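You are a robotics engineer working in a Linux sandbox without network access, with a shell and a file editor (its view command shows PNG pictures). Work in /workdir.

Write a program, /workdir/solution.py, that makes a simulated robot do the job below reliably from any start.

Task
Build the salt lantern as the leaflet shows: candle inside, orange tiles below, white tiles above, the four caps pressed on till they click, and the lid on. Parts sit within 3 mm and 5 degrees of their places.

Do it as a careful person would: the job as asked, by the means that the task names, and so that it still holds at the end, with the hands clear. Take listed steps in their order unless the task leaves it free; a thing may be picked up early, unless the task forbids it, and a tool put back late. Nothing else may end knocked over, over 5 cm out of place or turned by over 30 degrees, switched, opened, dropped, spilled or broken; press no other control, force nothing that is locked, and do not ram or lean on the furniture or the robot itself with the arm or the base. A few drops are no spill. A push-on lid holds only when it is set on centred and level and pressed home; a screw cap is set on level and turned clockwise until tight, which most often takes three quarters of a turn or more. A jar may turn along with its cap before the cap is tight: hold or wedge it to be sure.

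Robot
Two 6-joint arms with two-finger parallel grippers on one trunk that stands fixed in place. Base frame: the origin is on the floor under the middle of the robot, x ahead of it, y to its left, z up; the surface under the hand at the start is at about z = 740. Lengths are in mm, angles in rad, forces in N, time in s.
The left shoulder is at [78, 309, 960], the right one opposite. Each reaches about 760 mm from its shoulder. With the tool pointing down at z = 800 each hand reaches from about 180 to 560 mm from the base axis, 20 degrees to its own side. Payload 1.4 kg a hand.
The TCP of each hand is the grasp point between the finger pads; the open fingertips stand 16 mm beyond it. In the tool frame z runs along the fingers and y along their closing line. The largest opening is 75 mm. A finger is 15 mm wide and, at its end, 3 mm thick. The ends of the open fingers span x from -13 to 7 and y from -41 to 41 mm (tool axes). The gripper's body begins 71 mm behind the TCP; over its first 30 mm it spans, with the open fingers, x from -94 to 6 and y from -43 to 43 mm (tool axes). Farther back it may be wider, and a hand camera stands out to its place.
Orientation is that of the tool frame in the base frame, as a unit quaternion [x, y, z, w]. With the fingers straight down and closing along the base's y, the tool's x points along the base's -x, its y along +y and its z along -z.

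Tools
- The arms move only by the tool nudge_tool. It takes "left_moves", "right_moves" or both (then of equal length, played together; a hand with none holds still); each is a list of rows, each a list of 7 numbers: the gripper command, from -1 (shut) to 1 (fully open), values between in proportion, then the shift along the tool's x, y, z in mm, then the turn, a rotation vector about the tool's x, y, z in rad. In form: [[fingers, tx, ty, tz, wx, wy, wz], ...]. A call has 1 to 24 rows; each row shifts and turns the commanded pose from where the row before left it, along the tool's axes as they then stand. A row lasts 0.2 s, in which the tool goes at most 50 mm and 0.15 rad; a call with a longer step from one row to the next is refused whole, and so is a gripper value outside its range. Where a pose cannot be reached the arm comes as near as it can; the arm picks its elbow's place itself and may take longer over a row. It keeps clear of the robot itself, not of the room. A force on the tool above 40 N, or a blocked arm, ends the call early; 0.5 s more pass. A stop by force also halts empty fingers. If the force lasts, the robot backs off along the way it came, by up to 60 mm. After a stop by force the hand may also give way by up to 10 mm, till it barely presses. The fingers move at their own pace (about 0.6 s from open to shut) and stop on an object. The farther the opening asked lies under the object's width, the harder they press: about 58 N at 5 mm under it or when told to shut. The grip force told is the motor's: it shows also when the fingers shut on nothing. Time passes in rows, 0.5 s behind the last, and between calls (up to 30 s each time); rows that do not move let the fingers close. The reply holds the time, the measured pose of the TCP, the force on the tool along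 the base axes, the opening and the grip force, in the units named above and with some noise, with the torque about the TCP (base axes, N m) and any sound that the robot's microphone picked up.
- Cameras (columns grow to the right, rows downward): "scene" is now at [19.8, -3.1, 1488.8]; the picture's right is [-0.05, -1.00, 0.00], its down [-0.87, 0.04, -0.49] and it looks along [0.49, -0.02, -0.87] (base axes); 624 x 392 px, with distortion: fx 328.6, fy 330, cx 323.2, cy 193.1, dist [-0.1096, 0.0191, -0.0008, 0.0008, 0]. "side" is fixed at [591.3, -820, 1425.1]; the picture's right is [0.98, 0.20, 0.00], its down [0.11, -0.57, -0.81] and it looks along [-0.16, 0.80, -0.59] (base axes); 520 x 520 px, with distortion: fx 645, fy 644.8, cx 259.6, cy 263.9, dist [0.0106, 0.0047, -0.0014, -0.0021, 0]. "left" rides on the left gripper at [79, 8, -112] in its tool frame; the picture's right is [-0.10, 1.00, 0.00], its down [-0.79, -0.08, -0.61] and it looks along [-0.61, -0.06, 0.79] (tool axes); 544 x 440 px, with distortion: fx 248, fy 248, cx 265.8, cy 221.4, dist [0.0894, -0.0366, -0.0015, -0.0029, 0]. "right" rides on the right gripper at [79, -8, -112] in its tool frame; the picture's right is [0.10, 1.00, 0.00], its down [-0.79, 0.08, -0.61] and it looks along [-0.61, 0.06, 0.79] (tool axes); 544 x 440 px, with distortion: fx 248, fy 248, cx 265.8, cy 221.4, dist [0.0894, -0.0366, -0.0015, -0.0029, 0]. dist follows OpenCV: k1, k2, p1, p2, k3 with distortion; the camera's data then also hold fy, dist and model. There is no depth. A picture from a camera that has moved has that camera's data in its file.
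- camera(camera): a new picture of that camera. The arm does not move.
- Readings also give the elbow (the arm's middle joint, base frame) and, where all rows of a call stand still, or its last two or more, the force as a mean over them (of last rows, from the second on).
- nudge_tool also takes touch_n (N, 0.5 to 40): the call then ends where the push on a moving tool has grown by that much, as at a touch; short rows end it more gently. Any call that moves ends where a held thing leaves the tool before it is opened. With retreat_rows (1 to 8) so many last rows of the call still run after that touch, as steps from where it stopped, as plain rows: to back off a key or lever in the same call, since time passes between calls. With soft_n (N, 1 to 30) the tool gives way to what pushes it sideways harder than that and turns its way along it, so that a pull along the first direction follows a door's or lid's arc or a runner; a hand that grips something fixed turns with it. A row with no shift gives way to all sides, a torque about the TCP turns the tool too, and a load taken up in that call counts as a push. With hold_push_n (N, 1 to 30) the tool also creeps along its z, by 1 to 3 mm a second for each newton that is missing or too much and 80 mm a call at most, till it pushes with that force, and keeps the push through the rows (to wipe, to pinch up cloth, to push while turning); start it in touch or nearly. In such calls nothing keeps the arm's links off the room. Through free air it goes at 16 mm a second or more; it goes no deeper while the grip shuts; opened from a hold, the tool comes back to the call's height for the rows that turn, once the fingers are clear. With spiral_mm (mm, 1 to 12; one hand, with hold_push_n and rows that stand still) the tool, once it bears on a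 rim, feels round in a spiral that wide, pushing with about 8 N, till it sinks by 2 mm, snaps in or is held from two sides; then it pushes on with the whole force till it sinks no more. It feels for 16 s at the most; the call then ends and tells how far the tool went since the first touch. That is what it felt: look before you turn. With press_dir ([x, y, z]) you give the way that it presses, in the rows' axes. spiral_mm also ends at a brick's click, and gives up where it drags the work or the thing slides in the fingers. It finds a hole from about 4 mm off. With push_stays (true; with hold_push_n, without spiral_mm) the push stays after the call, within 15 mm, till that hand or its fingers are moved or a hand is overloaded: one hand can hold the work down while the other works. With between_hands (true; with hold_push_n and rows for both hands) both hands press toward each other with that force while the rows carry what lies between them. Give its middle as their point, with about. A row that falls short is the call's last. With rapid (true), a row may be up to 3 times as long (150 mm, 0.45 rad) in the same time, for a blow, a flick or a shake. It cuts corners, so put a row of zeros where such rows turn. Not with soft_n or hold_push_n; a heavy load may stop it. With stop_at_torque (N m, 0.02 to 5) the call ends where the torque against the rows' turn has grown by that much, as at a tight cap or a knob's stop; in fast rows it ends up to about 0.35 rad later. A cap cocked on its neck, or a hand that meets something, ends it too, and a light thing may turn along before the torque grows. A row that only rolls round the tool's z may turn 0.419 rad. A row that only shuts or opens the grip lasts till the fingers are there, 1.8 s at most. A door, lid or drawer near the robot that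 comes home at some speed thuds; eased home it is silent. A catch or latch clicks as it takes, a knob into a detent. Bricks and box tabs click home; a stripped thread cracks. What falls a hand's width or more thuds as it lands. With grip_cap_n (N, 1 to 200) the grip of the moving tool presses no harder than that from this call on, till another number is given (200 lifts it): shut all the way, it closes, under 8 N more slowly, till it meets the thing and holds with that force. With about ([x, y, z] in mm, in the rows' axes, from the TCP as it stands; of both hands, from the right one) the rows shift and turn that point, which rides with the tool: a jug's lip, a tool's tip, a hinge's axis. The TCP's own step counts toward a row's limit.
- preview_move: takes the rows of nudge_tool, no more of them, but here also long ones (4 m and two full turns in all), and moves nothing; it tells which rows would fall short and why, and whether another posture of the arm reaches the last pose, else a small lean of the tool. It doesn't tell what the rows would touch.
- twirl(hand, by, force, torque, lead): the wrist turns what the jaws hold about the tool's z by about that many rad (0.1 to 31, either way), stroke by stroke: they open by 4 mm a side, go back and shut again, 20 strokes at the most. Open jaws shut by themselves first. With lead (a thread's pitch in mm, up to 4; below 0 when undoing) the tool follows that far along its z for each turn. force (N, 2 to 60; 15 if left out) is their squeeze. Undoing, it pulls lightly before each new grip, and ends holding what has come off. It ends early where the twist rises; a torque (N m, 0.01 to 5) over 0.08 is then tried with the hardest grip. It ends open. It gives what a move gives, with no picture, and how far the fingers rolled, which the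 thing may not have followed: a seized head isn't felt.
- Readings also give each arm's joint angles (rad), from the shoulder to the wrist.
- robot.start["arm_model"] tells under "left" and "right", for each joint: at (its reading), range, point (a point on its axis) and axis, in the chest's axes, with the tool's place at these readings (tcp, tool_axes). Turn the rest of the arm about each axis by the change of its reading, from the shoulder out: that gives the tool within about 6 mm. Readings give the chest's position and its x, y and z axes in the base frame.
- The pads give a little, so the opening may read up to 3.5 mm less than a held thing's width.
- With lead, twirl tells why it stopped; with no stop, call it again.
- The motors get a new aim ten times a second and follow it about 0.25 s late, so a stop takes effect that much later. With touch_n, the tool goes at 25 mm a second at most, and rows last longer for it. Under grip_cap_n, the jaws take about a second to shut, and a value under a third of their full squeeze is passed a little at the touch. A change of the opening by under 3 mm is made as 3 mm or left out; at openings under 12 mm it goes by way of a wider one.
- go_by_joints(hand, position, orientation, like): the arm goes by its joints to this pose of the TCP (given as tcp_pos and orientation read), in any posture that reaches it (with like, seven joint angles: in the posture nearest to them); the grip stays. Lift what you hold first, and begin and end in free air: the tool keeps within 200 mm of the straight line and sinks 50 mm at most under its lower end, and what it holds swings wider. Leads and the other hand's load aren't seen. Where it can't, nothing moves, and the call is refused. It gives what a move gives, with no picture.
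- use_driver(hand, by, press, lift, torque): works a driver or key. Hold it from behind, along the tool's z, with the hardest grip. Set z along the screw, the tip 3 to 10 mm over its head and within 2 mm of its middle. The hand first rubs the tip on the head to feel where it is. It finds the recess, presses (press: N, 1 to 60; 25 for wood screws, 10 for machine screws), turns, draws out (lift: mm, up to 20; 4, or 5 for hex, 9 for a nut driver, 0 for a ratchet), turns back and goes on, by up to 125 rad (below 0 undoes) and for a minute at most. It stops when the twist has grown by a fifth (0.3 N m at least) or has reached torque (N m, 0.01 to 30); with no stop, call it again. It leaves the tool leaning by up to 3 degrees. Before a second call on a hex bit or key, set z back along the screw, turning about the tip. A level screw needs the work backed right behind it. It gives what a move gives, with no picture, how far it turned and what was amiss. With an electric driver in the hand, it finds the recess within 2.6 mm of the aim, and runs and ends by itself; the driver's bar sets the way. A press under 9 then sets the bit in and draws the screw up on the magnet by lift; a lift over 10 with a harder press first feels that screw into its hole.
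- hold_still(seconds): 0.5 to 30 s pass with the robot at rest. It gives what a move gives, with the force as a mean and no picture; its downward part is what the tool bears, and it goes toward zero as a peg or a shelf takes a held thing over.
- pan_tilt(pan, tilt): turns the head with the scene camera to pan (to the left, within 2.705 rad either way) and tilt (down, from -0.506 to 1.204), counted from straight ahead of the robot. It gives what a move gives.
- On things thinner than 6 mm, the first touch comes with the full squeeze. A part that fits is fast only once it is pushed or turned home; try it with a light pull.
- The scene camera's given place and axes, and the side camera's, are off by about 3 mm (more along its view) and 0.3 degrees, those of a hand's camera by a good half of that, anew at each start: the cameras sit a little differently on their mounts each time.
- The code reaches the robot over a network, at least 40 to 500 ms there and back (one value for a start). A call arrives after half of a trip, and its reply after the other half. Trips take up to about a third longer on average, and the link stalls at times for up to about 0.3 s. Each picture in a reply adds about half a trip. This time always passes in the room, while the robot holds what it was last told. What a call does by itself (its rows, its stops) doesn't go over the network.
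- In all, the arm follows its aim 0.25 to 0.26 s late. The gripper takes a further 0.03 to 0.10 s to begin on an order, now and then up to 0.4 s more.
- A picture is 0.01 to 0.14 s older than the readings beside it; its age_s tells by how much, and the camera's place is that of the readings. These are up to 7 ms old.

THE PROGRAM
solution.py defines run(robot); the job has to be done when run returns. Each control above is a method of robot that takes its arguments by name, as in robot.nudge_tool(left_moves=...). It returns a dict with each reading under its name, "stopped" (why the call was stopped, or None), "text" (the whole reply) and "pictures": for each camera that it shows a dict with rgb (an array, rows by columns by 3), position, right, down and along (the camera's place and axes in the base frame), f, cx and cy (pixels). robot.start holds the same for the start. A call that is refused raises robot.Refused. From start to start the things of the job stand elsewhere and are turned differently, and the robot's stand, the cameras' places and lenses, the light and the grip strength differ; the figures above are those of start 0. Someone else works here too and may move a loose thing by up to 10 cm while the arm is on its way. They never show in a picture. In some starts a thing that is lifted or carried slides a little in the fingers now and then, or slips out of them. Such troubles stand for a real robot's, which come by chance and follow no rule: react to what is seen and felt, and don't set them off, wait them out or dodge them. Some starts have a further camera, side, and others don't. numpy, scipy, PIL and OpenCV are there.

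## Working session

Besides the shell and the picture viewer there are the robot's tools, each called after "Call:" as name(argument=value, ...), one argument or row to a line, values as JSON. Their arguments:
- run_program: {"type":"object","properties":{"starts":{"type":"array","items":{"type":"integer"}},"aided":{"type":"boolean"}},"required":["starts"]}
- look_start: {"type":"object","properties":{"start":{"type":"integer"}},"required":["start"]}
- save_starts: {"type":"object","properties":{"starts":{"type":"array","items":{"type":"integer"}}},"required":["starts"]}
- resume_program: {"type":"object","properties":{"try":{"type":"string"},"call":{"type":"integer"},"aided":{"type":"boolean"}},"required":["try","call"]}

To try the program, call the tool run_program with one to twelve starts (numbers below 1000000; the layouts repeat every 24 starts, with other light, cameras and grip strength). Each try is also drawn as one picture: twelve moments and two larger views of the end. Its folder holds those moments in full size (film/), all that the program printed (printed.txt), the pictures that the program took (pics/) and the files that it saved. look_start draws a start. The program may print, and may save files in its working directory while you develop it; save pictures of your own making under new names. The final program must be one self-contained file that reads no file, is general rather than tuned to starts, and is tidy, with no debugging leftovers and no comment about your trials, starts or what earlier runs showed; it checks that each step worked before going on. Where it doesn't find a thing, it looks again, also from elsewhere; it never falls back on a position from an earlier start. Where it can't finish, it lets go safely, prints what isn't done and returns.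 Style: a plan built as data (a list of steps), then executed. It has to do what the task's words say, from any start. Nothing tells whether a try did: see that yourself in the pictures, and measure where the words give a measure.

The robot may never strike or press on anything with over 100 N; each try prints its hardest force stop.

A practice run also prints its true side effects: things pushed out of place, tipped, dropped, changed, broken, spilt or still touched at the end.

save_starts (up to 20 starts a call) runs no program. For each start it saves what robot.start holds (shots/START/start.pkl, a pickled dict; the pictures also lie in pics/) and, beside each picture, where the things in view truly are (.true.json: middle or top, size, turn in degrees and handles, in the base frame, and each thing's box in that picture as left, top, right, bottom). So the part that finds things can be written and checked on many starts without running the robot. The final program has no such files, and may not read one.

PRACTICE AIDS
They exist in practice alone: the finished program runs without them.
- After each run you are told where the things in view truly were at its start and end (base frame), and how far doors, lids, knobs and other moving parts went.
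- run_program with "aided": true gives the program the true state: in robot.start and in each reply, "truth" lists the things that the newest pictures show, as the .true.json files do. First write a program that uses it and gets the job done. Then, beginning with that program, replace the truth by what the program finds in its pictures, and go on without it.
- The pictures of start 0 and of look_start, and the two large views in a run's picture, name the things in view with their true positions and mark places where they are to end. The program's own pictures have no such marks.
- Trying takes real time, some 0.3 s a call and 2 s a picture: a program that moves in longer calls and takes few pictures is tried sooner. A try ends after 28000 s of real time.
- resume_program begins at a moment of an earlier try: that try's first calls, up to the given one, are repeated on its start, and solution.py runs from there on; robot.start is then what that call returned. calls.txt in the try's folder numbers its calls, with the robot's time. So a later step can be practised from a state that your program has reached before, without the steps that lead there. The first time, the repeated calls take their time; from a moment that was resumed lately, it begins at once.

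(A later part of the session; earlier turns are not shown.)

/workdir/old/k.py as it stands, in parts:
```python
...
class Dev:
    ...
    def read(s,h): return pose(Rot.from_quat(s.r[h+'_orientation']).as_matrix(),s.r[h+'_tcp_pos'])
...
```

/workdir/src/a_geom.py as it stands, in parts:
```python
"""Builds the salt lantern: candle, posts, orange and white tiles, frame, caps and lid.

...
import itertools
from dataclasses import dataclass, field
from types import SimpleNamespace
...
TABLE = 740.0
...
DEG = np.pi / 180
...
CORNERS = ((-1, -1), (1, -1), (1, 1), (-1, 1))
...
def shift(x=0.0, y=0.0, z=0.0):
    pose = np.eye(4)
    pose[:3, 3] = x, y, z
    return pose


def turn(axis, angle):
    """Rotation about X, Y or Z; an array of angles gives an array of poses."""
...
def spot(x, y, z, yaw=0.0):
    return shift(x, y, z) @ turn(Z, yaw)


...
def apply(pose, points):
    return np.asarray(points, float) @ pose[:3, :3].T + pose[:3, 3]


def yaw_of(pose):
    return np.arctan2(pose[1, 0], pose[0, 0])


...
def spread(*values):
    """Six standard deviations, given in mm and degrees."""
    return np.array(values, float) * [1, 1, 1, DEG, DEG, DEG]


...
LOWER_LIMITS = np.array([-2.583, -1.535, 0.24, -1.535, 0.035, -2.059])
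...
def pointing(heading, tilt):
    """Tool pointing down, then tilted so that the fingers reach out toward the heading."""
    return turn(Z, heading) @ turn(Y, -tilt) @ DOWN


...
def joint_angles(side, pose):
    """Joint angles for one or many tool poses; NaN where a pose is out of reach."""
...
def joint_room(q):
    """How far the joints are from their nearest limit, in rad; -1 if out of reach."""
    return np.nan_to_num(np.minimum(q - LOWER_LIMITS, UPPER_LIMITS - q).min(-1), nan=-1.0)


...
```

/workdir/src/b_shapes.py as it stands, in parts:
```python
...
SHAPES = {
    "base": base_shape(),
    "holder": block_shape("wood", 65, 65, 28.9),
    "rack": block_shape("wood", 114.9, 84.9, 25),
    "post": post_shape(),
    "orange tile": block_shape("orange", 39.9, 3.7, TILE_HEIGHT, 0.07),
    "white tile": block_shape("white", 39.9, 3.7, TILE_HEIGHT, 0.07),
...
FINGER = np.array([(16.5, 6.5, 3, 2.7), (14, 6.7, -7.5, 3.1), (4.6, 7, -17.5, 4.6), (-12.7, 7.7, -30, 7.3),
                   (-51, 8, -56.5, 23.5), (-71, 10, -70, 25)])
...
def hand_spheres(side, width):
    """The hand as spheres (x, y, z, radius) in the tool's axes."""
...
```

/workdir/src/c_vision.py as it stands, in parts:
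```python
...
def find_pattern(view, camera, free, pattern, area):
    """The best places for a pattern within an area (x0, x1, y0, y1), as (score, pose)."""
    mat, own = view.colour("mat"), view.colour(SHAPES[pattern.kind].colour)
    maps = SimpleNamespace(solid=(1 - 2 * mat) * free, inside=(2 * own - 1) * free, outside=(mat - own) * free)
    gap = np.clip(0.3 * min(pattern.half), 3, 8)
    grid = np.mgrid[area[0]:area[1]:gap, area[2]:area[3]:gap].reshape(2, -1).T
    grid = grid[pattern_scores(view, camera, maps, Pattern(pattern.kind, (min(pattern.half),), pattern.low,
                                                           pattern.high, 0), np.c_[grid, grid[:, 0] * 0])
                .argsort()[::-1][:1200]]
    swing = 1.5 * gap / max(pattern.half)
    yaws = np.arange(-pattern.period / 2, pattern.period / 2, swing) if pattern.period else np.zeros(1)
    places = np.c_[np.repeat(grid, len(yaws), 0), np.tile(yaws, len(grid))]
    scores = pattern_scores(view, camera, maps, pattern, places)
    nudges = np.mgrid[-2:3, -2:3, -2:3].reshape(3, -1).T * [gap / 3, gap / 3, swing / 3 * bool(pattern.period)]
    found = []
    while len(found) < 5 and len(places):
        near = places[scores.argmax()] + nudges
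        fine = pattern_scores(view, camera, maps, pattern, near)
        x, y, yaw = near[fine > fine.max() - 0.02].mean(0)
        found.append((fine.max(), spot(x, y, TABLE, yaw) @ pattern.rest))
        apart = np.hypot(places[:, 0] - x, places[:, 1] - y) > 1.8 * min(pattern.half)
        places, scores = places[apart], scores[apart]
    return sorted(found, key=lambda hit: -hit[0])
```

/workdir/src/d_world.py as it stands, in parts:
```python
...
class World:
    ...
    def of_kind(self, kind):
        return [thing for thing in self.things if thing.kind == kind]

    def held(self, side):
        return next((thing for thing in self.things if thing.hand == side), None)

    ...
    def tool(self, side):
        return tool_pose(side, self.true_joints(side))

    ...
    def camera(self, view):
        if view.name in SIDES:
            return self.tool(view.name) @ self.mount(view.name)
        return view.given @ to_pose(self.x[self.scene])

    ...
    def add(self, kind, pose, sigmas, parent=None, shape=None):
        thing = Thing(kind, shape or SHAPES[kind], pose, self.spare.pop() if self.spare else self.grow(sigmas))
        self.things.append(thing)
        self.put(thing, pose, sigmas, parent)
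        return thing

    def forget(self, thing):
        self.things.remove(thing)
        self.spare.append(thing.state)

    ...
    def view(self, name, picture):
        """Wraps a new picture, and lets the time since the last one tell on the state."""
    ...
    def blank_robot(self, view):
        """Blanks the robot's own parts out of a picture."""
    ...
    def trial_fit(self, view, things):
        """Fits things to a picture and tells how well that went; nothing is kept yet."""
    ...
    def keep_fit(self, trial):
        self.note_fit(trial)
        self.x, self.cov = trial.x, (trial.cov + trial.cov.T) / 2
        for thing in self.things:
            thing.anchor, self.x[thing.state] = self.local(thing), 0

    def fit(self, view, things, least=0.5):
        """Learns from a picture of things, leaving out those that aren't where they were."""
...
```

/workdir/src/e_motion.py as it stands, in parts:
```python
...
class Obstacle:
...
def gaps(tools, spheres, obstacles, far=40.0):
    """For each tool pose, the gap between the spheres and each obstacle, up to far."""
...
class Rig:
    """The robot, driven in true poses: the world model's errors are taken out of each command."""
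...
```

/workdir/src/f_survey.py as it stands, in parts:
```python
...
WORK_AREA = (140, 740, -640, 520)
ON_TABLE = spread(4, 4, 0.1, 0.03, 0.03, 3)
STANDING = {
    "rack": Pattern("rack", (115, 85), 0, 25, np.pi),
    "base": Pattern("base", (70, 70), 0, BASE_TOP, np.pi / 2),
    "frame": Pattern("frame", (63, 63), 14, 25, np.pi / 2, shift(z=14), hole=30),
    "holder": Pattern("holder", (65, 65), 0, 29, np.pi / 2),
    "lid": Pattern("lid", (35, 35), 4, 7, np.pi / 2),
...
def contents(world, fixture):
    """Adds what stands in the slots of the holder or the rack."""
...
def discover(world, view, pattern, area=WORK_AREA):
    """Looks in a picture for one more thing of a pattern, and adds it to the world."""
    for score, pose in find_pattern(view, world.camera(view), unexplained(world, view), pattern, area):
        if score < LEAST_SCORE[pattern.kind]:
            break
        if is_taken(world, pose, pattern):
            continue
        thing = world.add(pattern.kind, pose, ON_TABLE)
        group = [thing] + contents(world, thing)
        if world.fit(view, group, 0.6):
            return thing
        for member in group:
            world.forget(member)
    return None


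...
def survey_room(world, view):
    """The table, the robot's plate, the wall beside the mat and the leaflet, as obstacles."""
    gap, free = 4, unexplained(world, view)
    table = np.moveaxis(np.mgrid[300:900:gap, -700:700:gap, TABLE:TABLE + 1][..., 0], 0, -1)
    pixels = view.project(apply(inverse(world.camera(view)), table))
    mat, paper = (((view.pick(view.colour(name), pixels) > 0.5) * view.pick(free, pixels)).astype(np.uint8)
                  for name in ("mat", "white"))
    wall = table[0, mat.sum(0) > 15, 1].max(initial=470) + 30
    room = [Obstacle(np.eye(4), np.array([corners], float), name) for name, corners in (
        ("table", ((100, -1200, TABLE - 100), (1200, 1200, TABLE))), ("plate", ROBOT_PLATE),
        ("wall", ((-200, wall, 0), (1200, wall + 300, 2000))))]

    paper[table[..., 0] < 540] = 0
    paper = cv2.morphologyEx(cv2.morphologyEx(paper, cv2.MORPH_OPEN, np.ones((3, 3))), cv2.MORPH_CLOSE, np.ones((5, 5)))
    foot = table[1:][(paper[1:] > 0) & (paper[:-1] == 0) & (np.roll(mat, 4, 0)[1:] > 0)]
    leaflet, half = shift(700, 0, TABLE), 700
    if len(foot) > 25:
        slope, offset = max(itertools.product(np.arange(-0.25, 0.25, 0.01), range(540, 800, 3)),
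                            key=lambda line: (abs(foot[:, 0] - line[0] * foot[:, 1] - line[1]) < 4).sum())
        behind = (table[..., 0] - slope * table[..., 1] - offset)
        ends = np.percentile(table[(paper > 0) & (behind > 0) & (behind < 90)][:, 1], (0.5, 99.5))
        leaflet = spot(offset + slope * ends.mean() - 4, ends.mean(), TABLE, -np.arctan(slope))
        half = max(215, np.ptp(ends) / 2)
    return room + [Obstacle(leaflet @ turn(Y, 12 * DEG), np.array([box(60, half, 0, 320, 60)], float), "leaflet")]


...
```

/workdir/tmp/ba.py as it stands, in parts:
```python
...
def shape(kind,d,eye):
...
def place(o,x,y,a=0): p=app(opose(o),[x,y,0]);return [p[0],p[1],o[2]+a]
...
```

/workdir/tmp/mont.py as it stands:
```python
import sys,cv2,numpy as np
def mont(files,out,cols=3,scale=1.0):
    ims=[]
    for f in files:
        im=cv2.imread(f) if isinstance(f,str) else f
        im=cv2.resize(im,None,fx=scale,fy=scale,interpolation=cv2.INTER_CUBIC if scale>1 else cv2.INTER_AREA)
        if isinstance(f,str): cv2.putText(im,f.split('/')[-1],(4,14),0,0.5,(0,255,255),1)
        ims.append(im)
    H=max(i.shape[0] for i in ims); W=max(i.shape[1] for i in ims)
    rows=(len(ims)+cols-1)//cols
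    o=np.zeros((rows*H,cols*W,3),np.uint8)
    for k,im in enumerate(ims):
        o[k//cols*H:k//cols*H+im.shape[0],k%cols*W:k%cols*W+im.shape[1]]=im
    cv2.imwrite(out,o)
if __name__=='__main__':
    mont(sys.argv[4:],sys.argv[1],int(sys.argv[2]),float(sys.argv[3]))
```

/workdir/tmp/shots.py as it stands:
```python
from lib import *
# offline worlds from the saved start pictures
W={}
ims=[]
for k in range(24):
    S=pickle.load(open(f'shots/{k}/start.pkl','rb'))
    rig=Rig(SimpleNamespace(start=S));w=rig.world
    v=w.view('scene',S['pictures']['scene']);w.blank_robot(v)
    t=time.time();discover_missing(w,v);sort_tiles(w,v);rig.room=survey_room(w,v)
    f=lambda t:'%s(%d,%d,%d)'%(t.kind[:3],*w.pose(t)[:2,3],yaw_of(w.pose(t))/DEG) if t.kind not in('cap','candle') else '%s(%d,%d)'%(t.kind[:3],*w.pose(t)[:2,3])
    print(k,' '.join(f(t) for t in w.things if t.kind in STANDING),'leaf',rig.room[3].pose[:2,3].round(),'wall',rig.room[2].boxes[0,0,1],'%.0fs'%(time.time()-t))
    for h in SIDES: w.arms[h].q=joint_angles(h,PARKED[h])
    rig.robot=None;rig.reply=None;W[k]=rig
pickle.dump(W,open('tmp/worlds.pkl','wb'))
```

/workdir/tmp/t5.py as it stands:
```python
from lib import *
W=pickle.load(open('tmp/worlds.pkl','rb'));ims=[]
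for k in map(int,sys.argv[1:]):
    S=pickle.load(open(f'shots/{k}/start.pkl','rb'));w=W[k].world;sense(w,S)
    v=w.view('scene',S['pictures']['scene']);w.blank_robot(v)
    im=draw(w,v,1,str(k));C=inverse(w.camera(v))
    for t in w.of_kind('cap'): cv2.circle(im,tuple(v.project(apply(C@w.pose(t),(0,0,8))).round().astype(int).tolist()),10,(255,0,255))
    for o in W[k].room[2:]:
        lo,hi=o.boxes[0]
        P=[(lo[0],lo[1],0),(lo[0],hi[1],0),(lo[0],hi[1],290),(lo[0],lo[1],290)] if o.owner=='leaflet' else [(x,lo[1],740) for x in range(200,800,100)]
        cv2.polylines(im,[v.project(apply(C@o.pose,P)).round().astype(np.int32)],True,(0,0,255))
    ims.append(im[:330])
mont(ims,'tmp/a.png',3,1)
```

View /workdir/tmp/a.png

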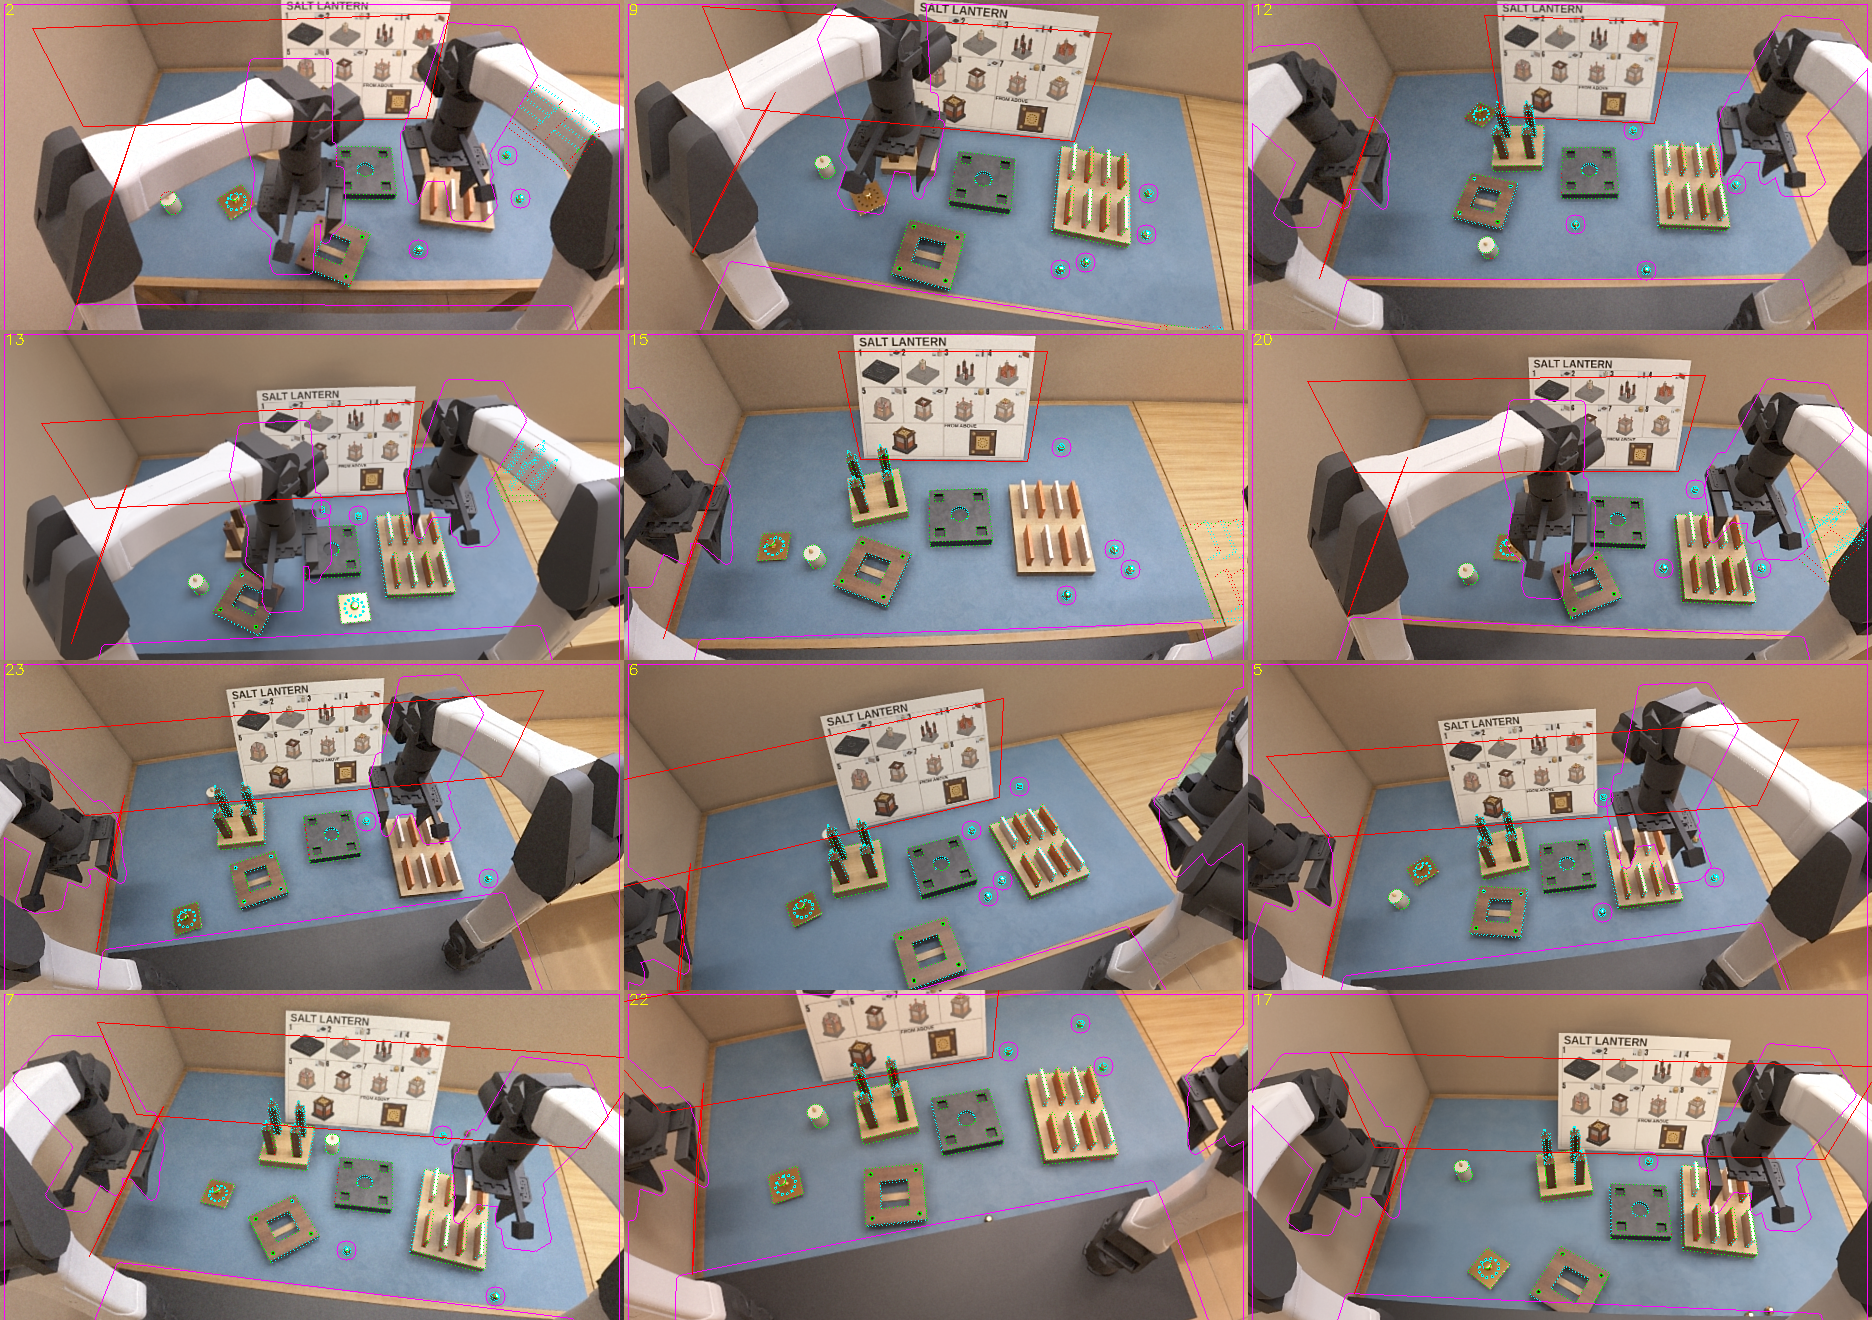

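```bash
cd /workdir && cat > tmp/ed.py <<'E'
def sub(f,a,b):
    f='/workdir/src/'+f if '/' not in f else f
    s=open(f).read(); assert s.count(a)==1,(f,a,s.count(a)); open(f,'w').write(s.replace(a,b))
E
cd tmp && python3 - <<'E'
from ed import sub
sub('f_survey.py','''        if world.fit(view, group, 0.6):
            return thing
''','''        trial = world.trial_fit(view, group)
        if trial and trial.share > 0.6 and trial.good[0] > 0.5 * trial.seen[0]:
            world.keep_fit(trial)
            return thing
''')
sub('f_survey.py','''        slope, offset = max(itertools.product(np.arange(-0.25, 0.25, 0.01), range(540, 800, 3)),
                            key=lambda line: (abs(foot[:, 0] - line[0] * foot[:, 1] - line[1]) < 4).sum())
        behind = (table[..., 0] - slope * table[..., 1] - offset)
        ends = np.percentile(table[(paper > 0) & (behind > 0) & (behind < 90)][:, 1], (0.5, 99.5))
        leaflet = spot(offset + slope * ends.mean() - 4, ends.mean(), TABLE, -np.arctan(slope))
        half = max(215, np.ptp(ends) / 2)
''','''        def on_line(line):
            return abs(foot[:, 0] - line[0] * foot[:, 1] - line[1]) < 4

        slope, offset = max(itertools.product(np.arange(-0.25, 0.25, 0.01), range(540, 800, 3)),
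                            key=lambda line: on_line(line).sum())
        along = np.sort(foot[on_line((slope, offset)), 1])
        first = along[(np.searchsorted(along, along + LEAFLET_WIDTH) - np.arange(len(along))).argmax()]
        ends = np.array([first, along[along <= first + LEAFLET_WIDTH].max()])
        leaflet = spot(offset + slope * ends.mean() - 4, ends.mean(), TABLE, -np.arctan(slope))
        half = LEAFLET_WIDTH - np.ptp(ends) / 2
''')
sub('f_survey.py','''ON_TABLE =''','''LEAFLET_WIDTH = 420
ON_TABLE =''')
E
cd .. && sed -i "s/'wall',rig.room\[2\].boxes\[0,0,1\]/rig.room[3].boxes[0,1,1]/" tmp/shots.py && python3 tmp/shots.py | sed 's/cap([^)]*)/c/g' && python3 tmp/t5.py 2 9 12 15 23 6 5 7 22
```

```text
0 rac(504,-285,5) bas(486,-46,0) fra(373,134,0) hol(540,154,4) lid(429,318,0) can(580,345) c c c c leaf [684. -66.] 234.0 3s
1 rac(468,-237,8) bas(481,-47,0) fra(363,158,8) hol(578,120,-9) lid(332,366,23) can(596,365) c c c c leaf [ 674. -110.] 270.0 2s
2 bas(536,-102,0) fra(331,-21,-22) lid(455,207,37) can(440,358) c c c leaf [ 728. -176.] 360.0 2s
3 rac(401,-260,-1) bas(432,-43,0) fra(349,199,-2) hol(538,158,4) lid(258,319,2) can(477,292) c c leaf [630. -50.] 278.0 2s
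4 rac(481,-354,8) bas(476,-94,0) fra(378,62,4) hol(551,71,-2) lid(376,283,-21) can(626,194) c c c c leaf [ 649. -158.] 246.0 3s
5 rac(403,-249,-1) bas(428,-48,0) fra(318,136,-10) hol(492,125,6) lid(470,357,32) can(380,403) c c c leaf [607.  48.] 212.0 3s
6 rac(453,-404,3) bas(481,-151,0) fra(276,-61,2) hol(537,49,-3) lid(468,196,13) c c c c leaf [ 672. -162.] 210.0 3s
7 rac(413,-257,-9) bas(480,-36,0) fra(335,147,36) hol(578,181,0) lid(412,334,-6) can(593,59) c c c leaf [678. -50.] 262.0 3s
8 rac(341,-295,6) bas(437,-94,0) fra(253,100,-20) hol(538,115,10) lid(271,281,-35) can(491,292) c c leaf [ 630. -128.] 240.0 2s
9 rac(493,-259,-4) bas(485,0,0) fra(287,92,-5) can(461,381) c c c c leaf [651. -48.] 256.0 3s
10 rac(395,-248,-3) bas(436,1,0) fra(351,228,-3) hol(525,222,13) lid(471,391,-39) can(234,325) c c c c leaf [626.  -4.] 248.0 3s
11 rac(412,-385,2) bas(434,-153,0) fra(271,-49,-10) hol(540,49,-2) lid(334,119,-49) can(547,229) c c leaf [ 626. -196.] 252.0 2s
12 rac(444,-294,-3) bas(483,-40,0) fra(400,215,-13) hol(561,146,0) lid(689,270,-30) can(276,194) c c c c leaf [673. -20.] 220.0 3s
13 rac(406,-247,0) bas(424,-33,0) fra(295,172,-26) lid(271,-80,2) can(339,302) c c leaf [ 618. -126.] 290.0 2s
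14 rac(416,-276,-8) bas(485,-43,0) fra(293,88,-25) hol(549,141,2) lid(498,275,0) can(518,349) c c c c leaf [ 675. -106.] 218.0 3s
15 bas(479,-49,0) fra(348,144,-22) hol(540,147,11) lid(418,383,1) can(381,275) c c c c leaf [667. -22.] 210.0 3s
16 rac(347,-295,-9) bas(430,-83,0) fra(273,134,2) hol(514,116,-18) lid(568,325,-20) can(246,251) c c c leaf [619. -68.] 300.0 3s
17 rac(448,-331,-5) bas(433,-137,0) fra(246,22,-27) hol(533,53,10) lid(278,207,-31) can(529,315) c leaf [ 625. -168.] 264.0 3s
18 rac(461,-369,0) bas(470,-149,0) fra(383,29,-2) hol(548,55,0) lid(597,198,-49) can(294,153) c c c leaf [ 659. -186.] 230.0 4s
19 rac(371,-297,8) bas(432,-94,0) fra(312,94,29) hol(495,65,1) lid(371,272,-45) can(510,301) c c leaf [625. -98.] 226.0 3s
20 rac(390,-337,-1) bas(483,-100,0) fra(308,-20,24) lid(400,173,-3) can(317,258) c c c leaf [ 671. -152.] 292.0 3s
21 rac(392,-276,6) bas(428,-43,0) fra(219,58,0) hol(521,196,-22) lid(364,377,0) can(571,-53) c c leaf [622. -54.] 222.0 2s
22 rac(397,-387,-6) bas(428,-144,0) fra(283,44,-5) hol(492,34,2) lid(359,282,7) can(509,192) c c c leaf [616. -30.] 210.0 2s
23 bas(434,-91,0) fra(332,119,11) hol(507,158,-1) lid(255,312,9) can(622,239) c c leaf [612. -64.] 244.0 2s
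```

View /workdir/tmp/a.png

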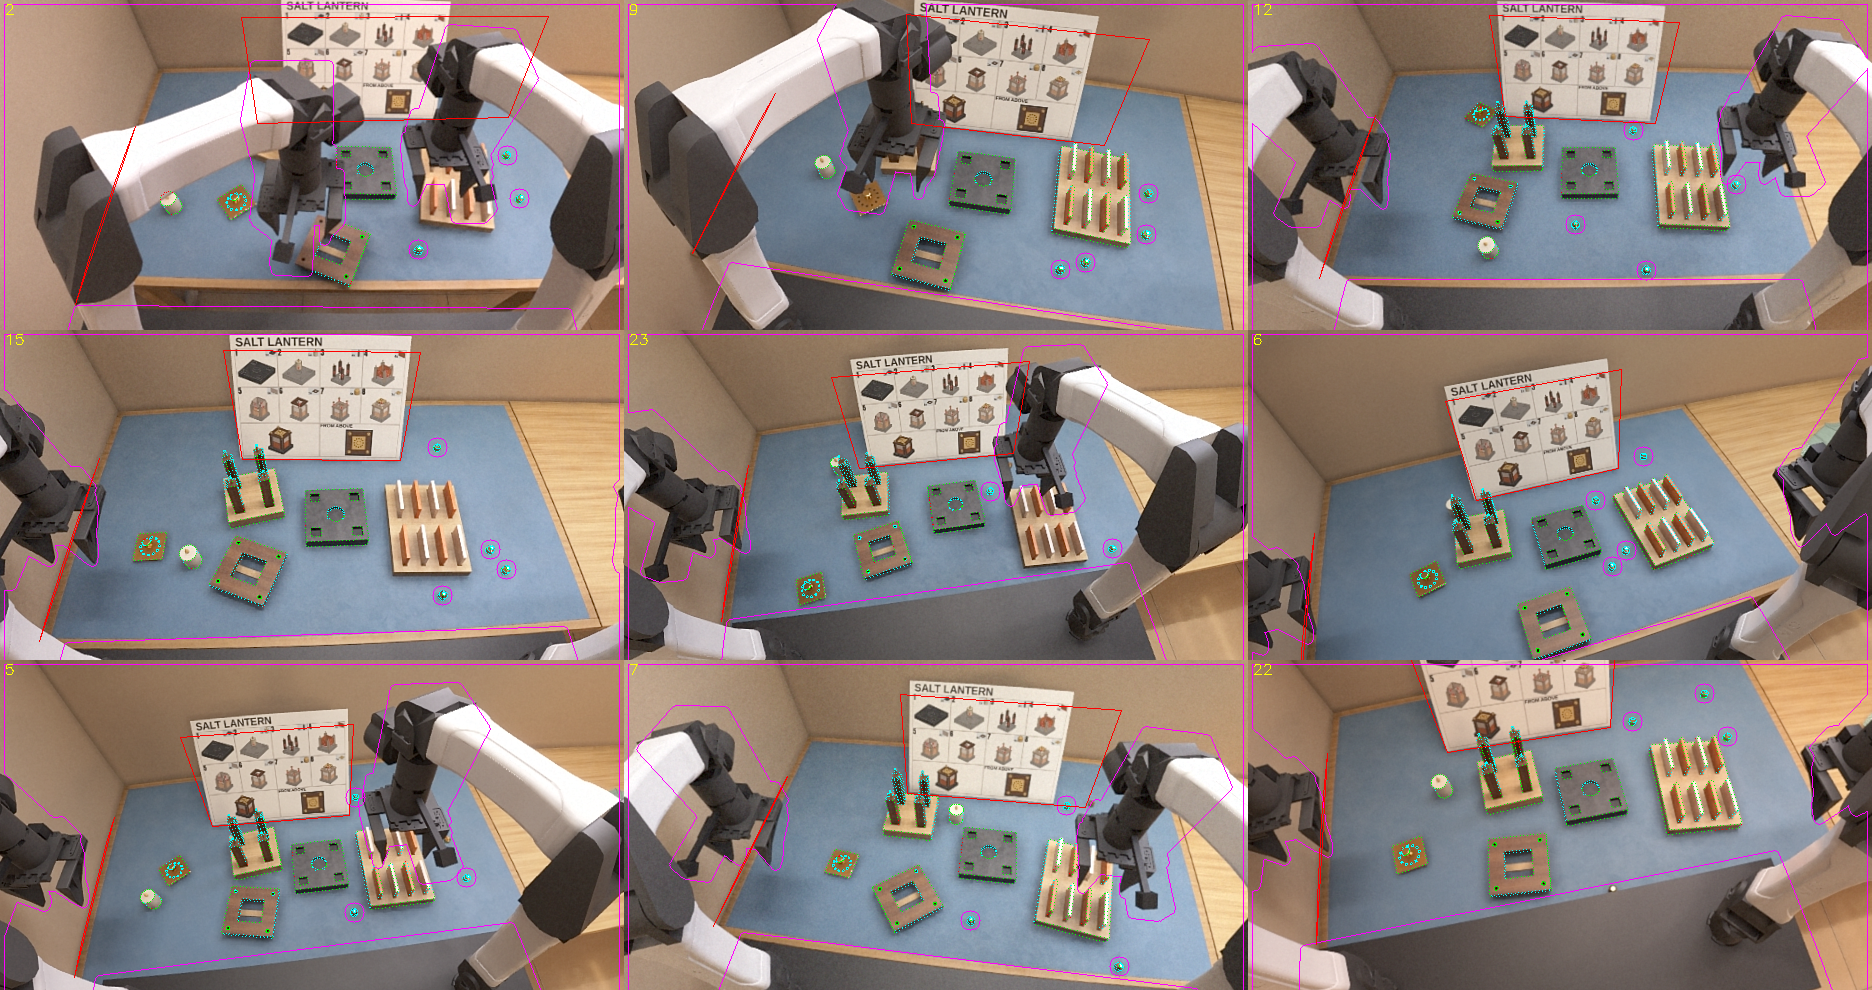

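```bash
cd /workdir && cat > tmp/t6.py <<'E'
from lib import *
for k in range(24):
    S=pickle.load(open(f'shots/{k}/start.pkl','rb'))
    rig=Rig(SimpleNamespace(start=S));w=rig.world
    v=w.view('scene',S['pictures']['scene']);w.blank_robot(v)
    o=[]
    for kind in ('rack','holder'):
      for sc,p in find_pattern(v,w.camera(v),v.clear,STANDING[kind],WORK_AREA)[:3]:
        t=w.add(kind,p,ON_TABLE);g=[t]+contents(w,t);tr=w.trial_fit(v,g)
        o.append('%s %.2f(%d,%d,%d)'%(kind[0],sc,*p[:2,3],yaw_of(p)/DEG)+(' %.2f/%.2f'%(tr.share,tr.good[0]/max(1,tr.seen[0])) if tr else ''))
        for m in g:w.forget(m)
    if k in(15,23,0,5,7,12,22,6,11,18): print(k,' | '.join(o))
E
python3 tmp/t6.py
```

```text
0 r 0.56(507,-288,4) 0.92/0.98 | r 0.39(320,-642,45) 0.34/0.20 | r 0.32(604,-642,-55) 0.33/0.18 | h 0.54(556,-258,7) 0.48/0.58 | h 0.51(539,138,5) 0.89/1.00 | h 0.45(373,136,0) 0.48/0.67
5 r 0.45(404,-249,0) 0.95/1.00 | r 0.38(397,-642,1) 0.27/0.48 | r 0.34(454,92,41) 0.38/0.34 | h 0.62(492,121,7) 0.90/1.00 | h 0.48(320,136,-9) 0.36/0.62 | h 0.46(363,-634,-46) 0.35/0.19
6 r 0.59(452,-408,0) 0.94/0.97 | r 0.32(574,64,14) 0.25/0.10 | r 0.31(136,-587,-81) 0.27/0.14 | h 0.64(534,56,-2) 0.94/1.00 | h 0.56(508,-376,4) 0.46/0.41 | h 0.48(400,-430,2) 0.48/0.53
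7 r 0.51(412,-255,-7) 0.96/0.99 | r 0.41(443,-631,-9) 0.17/0.25 | r 0.32(612,129,-49) 0.52/0.30 | h 0.60(577,178,0) 0.87/1.00 | h 0.50(486,-640,-1) 0.26/0.64 | h 0.47(336,146,36) 0.36/0.68
11 r 0.53(409,-388,0) 0.96/0.99 | r 0.35(708,-40,-84) 0.59/0.43 | r 0.34(585,56,-12) 0.46/0.21 | h 0.64(537,56,-2) 0.90/1.00 | h 0.56(462,-352,4) 0.54/0.68 | h 0.42(181,-568,26) 0.32/0.33
12 r 0.55(438,-288,9) 0.96/1.00 | r 0.39(604,149,21) 0.32/0.21 | r 0.31(446,-643,-47) 0.22/0.14 | h 0.55(565,135,0) 0.88/1.00 | h 0.53(501,-272,-2) 0.45/0.66 | h 0.44(184,-573,27) 0.20/0.16
15 r 0.59(435,-256,-31) 0.27/0.15 | r 0.36(473,-639,52) 0.43/0.25 | r 0.31(497,120,42) 0.29/0.30 | h 0.57(539,147,11) 0.98/1.00 | h 0.55(496,-237,0) 0.46/0.64 | h 0.45(381,-264,-12) 0.52/0.52
18 r 0.50(451,-369,1) 0.95/0.97 | r 0.30(474,30,35) 0.24/0.22 | r 0.30(138,-606,-42) 0.15/0.10 | h 0.66(552,56,0) 0.97/1.00 | h 0.55(521,-333,-2) 0.47/0.47 | h 0.51(185,-595,30) 0.26/0.40
22 r 0.62(400,-390,-5) 0.92/0.95 | r 0.35(533,49,16) 0.26/0.13 | r 0.33(714,84,-81) 0.42/0.40 | h 0.52(451,-358,-5) 0.42/0.45 | h 0.49(283,45,-3) 0.35/0.75 | h 0.49(494,18,1) 0.96/1.00
23 r 0.39(333,-336,-29) 0.44/0.37 | r 0.37(534,176,1) 0.40/0.49 | r 0.30(700,48,-84) 0.49/0.38 | h 0.55(506,139,0) 0.86/1.00 | h 0.53(332,118,11) 0.46/0.69 | h 0.50(291,-290,-3) 0.57/0.58
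```

```bash
cd /workdir/tmp && python3 - <<'E'
from ed import sub
sub('c_vision.py','''    while len(found) < 5 and len(places):''','''    while len(found) < 10 and len(places):''')
sub('c_vision.py','''        apart = np.hypot(places[:, 0] - x, places[:, 1] - y) > 1.8 * min(pattern.half)
''','''        apart = np.hypot(places[:, 0] - x, places[:, 1] - y) > min(1.8 * min(pattern.half), 25)
        if pattern.period:
            apart |= np.cos((places[:, 2] - yaw) * 2 * np.pi / pattern.period) < np.cos(0.25 * 2 * np.pi / pattern.period)
''')
sub('f_survey.py','trial.share > 0.6 and trial.good[0] > 0.5 * trial.seen[0]','trial.share > 0.72 and trial.good[0] > 0.6 * trial.seen[0]')
E
cd .. && python3 tmp/shots.py | sed 's/([^)]*)//g; s/leaf.*\]//'
```

```text
0 rac bas fra hol lid can cap cap cap cap  234.0 3s
1 rac bas fra hol lid can cap cap cap cap  270.0 3s
2 rac bas fra lid can cap cap cap  360.0 3s
3 rac bas fra hol lid can cap cap  278.0 2s
4 rac bas fra hol lid can cap cap cap cap  246.0 3s
5 rac bas fra hol lid can cap cap cap  210.0 3s
6 rac bas fra hol lid cap cap cap cap  210.0 3s
7 rac bas fra hol lid can cap cap cap  262.0 3s
8 rac bas fra hol lid can cap cap  240.0 3s
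9 rac bas fra can cap cap cap cap  256.0 4s
10 rac bas fra hol lid can cap cap cap cap  248.0 3s
11 rac bas fra hol lid can cap cap  252.0 3s
12 rac bas fra hol lid can cap cap cap cap  220.0 3s
13 rac bas fra lid can cap cap  290.0 3s
14 rac bas fra hol lid can cap cap cap cap  218.0 3s
15 rac bas fra hol lid can cap cap cap cap  210.0 3s
16 rac bas fra hol lid can cap cap cap  300.0 3s
17 rac bas fra hol lid can cap  264.0 2s
18 rac bas fra hol lid can cap cap cap  230.0 3s
19 rac bas fra hol lid can cap cap  226.0 2s
20 rac bas fra lid can cap cap cap  292.0 3s
21 rac bas fra hol lid can cap cap  222.0 2s
22 rac bas fra hol lid can cap cap cap  210.0 3s
23 rac bas fra hol lid can cap cap  248.0 2s
```

```bash
cd /workdir && cat > src/g_plan.py <<'E'


# ---------------------------------------------------------------- choosing grasps

TILTS = np.arange(-20, 66, 5) * DEG
NO_WAY = 1000.0
APPROACH = 45.0                 # a hand comes straight down from this far above


@dataclass(eq=False)
class Handling:
    """How one kind of part is held."""
    pinches: tuple              # where the pads go, in its axes turned to the hand's heading
    pad: tuple                  # the point of the tool that comes to lie there
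    floor: float                # the fingertips stay above this height
    headings: int               # it can be taken from so many evenly spread headings,
    alike: int                  # and looks the same from so many
    width: float
    opening: float
    entry: float                # how far it sinks into its seat from the first touch
    fall: float = 0.0           # how much of that it may slide by itself

    def __post_init__(self):
        tips = np.array([(x, 0, z) for z, near, far, _ in FINGER[:3] for x in (near, far)])
        self.tilts, frames, grasps = np.tile(TILTS, len(self.pinches)), [], []
        for pinch, tilt in itertools.product(self.pinches, TILTS):
            frame = shift(*pinch) @ pointing(0, tilt)
            lowest = apply(frame, tips - self.pad)[:, 2].min()
            frames.append(shift(z=max(0, self.floor - lowest)) @ frame)
            grasps.append(frames[-1] @ shift(*-np.array(self.pad)))
        headings = turn(Z, np.arange(self.headings) * 2 * np.pi / self.headings)[:, None]
        self.frames, self.grasps = headings @ np.array(frames), headings @ np.array(grasps)


TILE = Handling(tuple((x, 0, z) for x in (-10, 0, 10) for z in (45, 38)), (0, 0, 11), 0, 2, 2, 7.4, 22, 105, 45)
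HANDLING = {
    "candle": Handling(((0, 0, 30),), (0, 0, 10), 12, 24, 24, 38, 64, 8),
    "post": Handling(((0, 0, 80), (0, 0, 92), (0, 0, 104)), (-3, 0, 6), 0, 4, 1, 21.7, 42, 12),
    "orange tile": TILE,
    "white tile": replace(TILE, entry=53, fall=15),
    "frame": Handling(((0, 46.5, 5), (0, -46.5, 5)), (2, 0, 13), 1.5, 4, 4, 33, 55, 21),
    "cap": Handling(((0, 0, 3),), (4, 0, 15), 2, 24, 24, 18, 36, 10),
    "lid": Handling(((0, 0, 23),), (2, 0, 12), 9.5, 24, 4, 20, 45, 6),
}


@dataclass
class Move:
    """One part's way to one place."""
    cost: float
    source: int = 0
    target: int = 0
    side: str = None
    grasp: np.ndarray = None    # the tool's pose in the part's axes
    pinch: np.ndarray = None    # the pads' frame in the part's axes
    yaw: float = 0.0            # the part's turn on its place


def hand_gaps(side, opening, tools, obstacles):
    """Gaps between the hand and each obstacle, beyond the least that can be allowed."""
    spheres = hand_spheres(side, round(opening))
    tips = spheres[:, 2] > -5
    return np.minimum(gaps(tools, spheres[tips], obstacles, 20) - 0.5, gaps(tools, spheres[~tips], obstacles, 24) - 4)


def falls(side, handling, tools, obstacles):
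    """How far above its seat a part has to be let go, for the fingers to stay clear."""
    fall = np.zeros(len(tools))
    tight = np.full(len(tools), handling.fall > 0)
    while tight.any():
        raised = tools[tight] + shift(z=1) * 0
        raised[:, 2, 3] += fall[tight]
        tight[tight] = hand_gaps(side, handling.opening, raised, obstacles).min(1) < 1.5
        fall[tight] += 3
        tight &= fall < handling.fall
    return fall


def rate_grasps(rig, side, handling, pose, fixed, passing, putting):
    """The cost of each grasp at a pose, and what each passing obstacle adds while it is there."""
    tools = pose @ handling.grasps
    rise = handling.entry + 25 if putting else APPROACH
    q = joint_angles(side, np.array([tools, shift(z=rise) @ tools])) - rig.world.x[rig.world.arms[side].offset]
    room = np.minimum(joint_room(q), np.nan_to_num(q[..., 2] - LOWER_LIMITS[2] - 0.2)).min(0)
    usable = room > 0.09
    cost = np.where(usable, ((0.4 - room).clip(0) / 0.15) ** 2 + ((handling.tilts - 0.5) / 0.5) ** 2, NO_WAY)
    crowding = np.zeros(cost.shape + (len(passing),))
    if usable.any():
        tools = tools[usable]
        if putting:
            fall = falls(side, handling, tools, fixed)
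            tools[:, 2, 3] += fall
            cost[usable] += (fall / 20) ** 2
        gap = np.min([hand_gaps(side, handling.opening, shift(z=up) @ tools, fixed + passing)
                      for up in (0, 22, APPROACH)], 0)
        penalty = np.where(gap > 0, ((14 - gap).clip(0) / 8) ** 2, NO_WAY)
        cost[usable] += penalty[:, :len(fixed)].sum(1)
        crowding[usable] = penalty[:, len(fixed):]
    return cost, crowding


def choose_move(rig, kind, sources, targets, obstacles):
    """The first move of the best order in which parts can go from sources to targets (poses)."""
    handling, poses = HANDLING[kind], sources + targets
    passing = [Obstacle(pose, SHAPES[kind].bulk) for pose in poses]
    rates = {(side, index): rate_grasps(rig, side, handling, pose, obstacles, passing, index >= len(sources))
             for side in SIDES for index, pose in enumerate(poses)}
    classes = handling.headings // handling.alike

    def single(source, target, present):
        moves = []
        for side in SIDES:
            take = rates[side, source][0] + rates[side, source][1] @ present
            others = present * (np.arange(len(poses)) != source)
            put = (rates[side, target][0] + rates[side, target][1] @ others).reshape(handling.alike, classes, -1)
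            total = take + np.tile(put.min(0), (handling.alike, 1))
            heading, rest = np.unravel_index(total.argmin(), total.shape)
            turns = put[:, heading % classes, rest].argmin() - heading // classes
            moves.append(Move(total.min(), source, target - len(sources), side, handling.grasps[heading, rest],
                              handling.frames[heading, rest], turns * 2 * np.pi / handling.alike))
        return min(moves, key=lambda move: move.cost)

    @functools.cache
    def best(present):
        waiting = [index for index in range(len(sources)) if present[index]]
        empty = [index for index in range(len(sources), len(poses)) if not present[index]]
        choice = NO_WAY * min(len(waiting), len(empty)), None
        for source, target in itertools.product(waiting, empty):
            move = single(source, target, np.array(present))
            if move.cost < NO_WAY:
                after = tuple(there != (index in (source, target)) for index, there in enumerate(present))
                choice = min(choice, (move.cost + best(after)[0], move), key=lambda pair: pair[0])
        return choice

    return best((True,) * len(sources) + (False,) * len(targets))[1]
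E
cd tmp && python3 - <<'E'
from ed import sub
sub('a_geom.py','import dataclass, field','import dataclass, field, replace')
sub('g_plan.py','''        raised = tools[tight] + shift(z=1) * 0
''','''        raised = tools[tight]
''')
E
cd .. && cat > tmp/t7.py <<'E'
from lib import *
W=pickle.load(open('tmp/worlds.pkl','rb'))
SE={'candle':[shift(z=19)],'post':[spot(47*a,47*b,15,k*np.pi/2) for k,(a,b) in enumerate(CORNERS)],
'orange tile':[turn(Z,k*np.pi/2)@shift(0,47,27) for k in range(4)],'white tile':[turn(Z,k*np.pi/2)@shift(0,47,79) for k in range(4)],
'frame':[shift(z=132)],'cap':[shift(49*a,49*b,143) for a,b in CORNERS],'lid':[shift(z=137)]}
for k in map(int,sys.argv[1:]) if sys.argv[1:] else range(24):
    rig=W[k];w=rig.world;base=w.of_kind('base')[0];o=[];t0=time.time()
    if not w.of_kind('holder'): continue
    for kind,seats in SE.items():
        seats=list(seats);things=w.of_kind(kind);o.append('|'+kind[:3])
        while things and seats:
            obs=rig.room+[Obstacle(w.pose(t),t.shape.bulk,t) for t in w.things if t not in things]
            m=choose_move(rig,kind,[w.pose(t) for t in things],[w.pose(base)@s for s in seats],obs)
            if m:
                t=things.pop(m.source);s=seats.pop(m.target);tool=w.pose(base)@s@turn(Z,m.yaw)@m.grasp
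                f=falls(m.side,HANDLING[kind],tool[None],obs)[0]
                o.append('%s%d:%.0f'%(m.side[0].upper(),round(np.arccos(-m.grasp[2,2])/DEG),m.cost)+('f%d'%f if f else ''))
            else:
                t=things.pop(0);s=seats.pop(0);o.append('XXX(%d,%d)'%tuple(w.pose(t)[:2,3]))
            w.put(t,s,spread(1,1,1,1,1,1),base)
    print(k,' '.join(o),'%.0fs'%(time.time()-t0))
E
python3 tmp/t7.py
```

```text
0 |can L30:0 |pos L30:1 L30:1 L55:3 L35:1 |ora R30:4f15 R45:10f42 R25:4f9 R25:4f9 |whi R30:1 R45:4 R30:1 R30:1 |fra L30:0 |cap L30:6 R35:7 R20:6 XXX(623,-74) |lid L30:1 12s
1 |can L30:0 |pos L30:1 L30:1 L55:3 L35:1 |ora R25:4f9 R45:9f42 R30:4f15 R25:4f9 |whi R45:3 R30:1 R30:1 R30:1 |fra L30:0 |cap R35:6 R20:6 R25:6 XXX(621,-32) |lid L30:1 12s
3 |can L30:0 |pos L30:1 L30:1 L30:1 L40:1 |ora R25:4f9 R25:4f9 R25:4f9 R30:5f15 |whi R30:1 R30:1 R30:1 R35:1 |fra L30:0 |cap R25:6 R30:6 |lid L30:1 11s
4 |can L30:0 |pos R35:1 L40:1 L40:1 R50:2 |ora R25:4f9 R25:4f9 R25:4f9 R35:8f30 |whi R30:1 R30:1 R30:1 R40:2 |fra R30:0 |cap R20:6 R30:6 R30:6 R30:6 |lid L35:1 11s
5 |can L30:0 |pos R35:1 L30:1 L30:1 L30:1 |ora R25:4f9 R30:5f15 R25:4f9 R25:4f9 |whi R30:1 R30:1 R30:1 R30:1 |fra L30:0 |cap R20:6 R30:6 R50:8 |lid L30:1 14s
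6 |can |pos R30:1 R45:2 L50:2 R40:2 |ora R25:4f9 R25:4f9 R25:4f9 R35:9f30 |whi R30:1 R40:4 R30:1 R30:1 |fra R30:0 |cap R35:6 R35:7 R30:6 R40:8 |lid R45:1 11s
7 |can L30:0 |pos L30:1 L30:1 L50:3 L30:1 |ora R30:4f15 R45:10f45 R25:4f9 R25:4f9 |whi R30:1 R45:4 R30:1 R30:1 |fra L30:0 |cap L25:6 R20:7 R40:10 |lid L30:1 11s
8 |can L30:0 |pos R40:1 L35:1 L35:1 L30:1 |ora R25:4f9 R5:9f33 R10:7f18 R30:5f15 |whi R15:2 R10:3 R30:1 R35:1 |fra L30:0 |cap R35:6 R20:6 |lid L30:1 13s
10 |can L25:1 |pos L30:1 L35:1 L30:1 L30:1 |ora R30:4f15 R25:4f9 R25:4f9 R35:5f30 |whi R30:1 R35:1 R30:1 R30:1 |fra L30:0 |cap R35:7 R30:6 L30:6 R40:7 |lid L30:1 13s
11 |can L30:0 |pos R30:1 L40:1 R40:1 L40:1 |ora R25:4f9 R25:4f9 R25:4f9 R30:5f15 |whi R30:1 R30:1 R30:1 R35:1 |fra L35:0 |cap L30:6 R30:6 |lid R30:1 12s
12 |can L30:0 |pos L30:1 L30:1 L55:3 L30:1 |ora R30:4f15 R45:10f42 R25:4f9 R25:4f9 |whi R30:1 R30:1 R30:1 R45:4 |fra L30:0 |cap R30:6 R30:6 L30:6 R35:6 |lid L40:1 12s
14 |can L30:0 |pos L30:1 L30:1 L55:3 L30:1 |ora R25:4f9 R45:11f45 R30:4f15 R25:4f9 |whi R30:1 R45:4 R30:1 R30:1 |fra L30:0 |cap R30:6 R30:6 R35:6 R30:6 |lid L30:1 11s
15 |can L30:0 |pos R45:2 L30:1 L35:1 L30:1 |ora R25:4f21 R25:4f9 R25:4f9 R40:9f39 |whi R30:1 R30:1 R30:1 R45:3 |fra L30:0 |cap R30:6 R40:7 R30:6 L35:6 |lid L30:1 12s
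16 |can R30:0 |pos L35:1 R45:2 L30:1 L30:1 |ora R10:7f18 R10:5f18 R25:4f9 R30:5f15 |whi R30:1 R15:2 R10:4 R35:1 |fra L30:0 |cap L20:6 R30:9 R30:6 |lid L30:1 14s
17 |can L30:0 |pos R30:1 L40:1 L40:1 R35:1 |ora R25:4f9 R25:4f9 R25:4f9 R30:5f15 |whi R30:1 R30:1 R30:1 R35:1 |fra R30:0 |cap R40:9 |lid R30:1 11s
18 |can R30:0 |pos R30:1 R45:2 L45:2 R45:2 |ora R25:4f9 R25:4f9 R25:4f9 R35:7f30 |whi R30:1 R30:1 R30:1 R40:3 |fra R30:0 |cap R30:6 R30:6 R35:6 |lid L45:1 10s
19 |can L30:0 |pos R30:1 R35:1 L30:1 L30:1 |ora R25:4f9 R15:4f12 R25:4f9 R30:5f15 |whi R30:1 R25:1 R30:1 R35:1 |fra L30:0 |cap R30:6 R30:8 |lid L30:1 14s
21 |can R30:0 |pos L30:1 L40:1 L30:1 L30:1 |ora R25:4f9 R25:4f9 R25:4f9 R30:5f15 |whi R30:1 R30:1 R30:1 R30:1 |fra L30:0 |cap R15:7 R30:6 |lid L30:1 11s
22 |can L30:0 |pos R30:1 R30:1 L35:1 R30:1 |ora R25:4f9 R25:4f9 R25:4f9 R30:5f15 |whi R30:1 R30:1 R30:1 R35:1 |fra R30:0 |cap R35:6 R30:6 R45:7 |lid L35:1 13s
23 |can L35:1 |pos L30:1 L30:1 L50:2 L30:1 |ora R5:9f33 R10:9f39 R25:4f9 R30:5f15 |whi R35:1 R5:5 R10:3 R30:1 |fra L30:0 |cap R30:6 R35:6 |lid L30:1 12s
```

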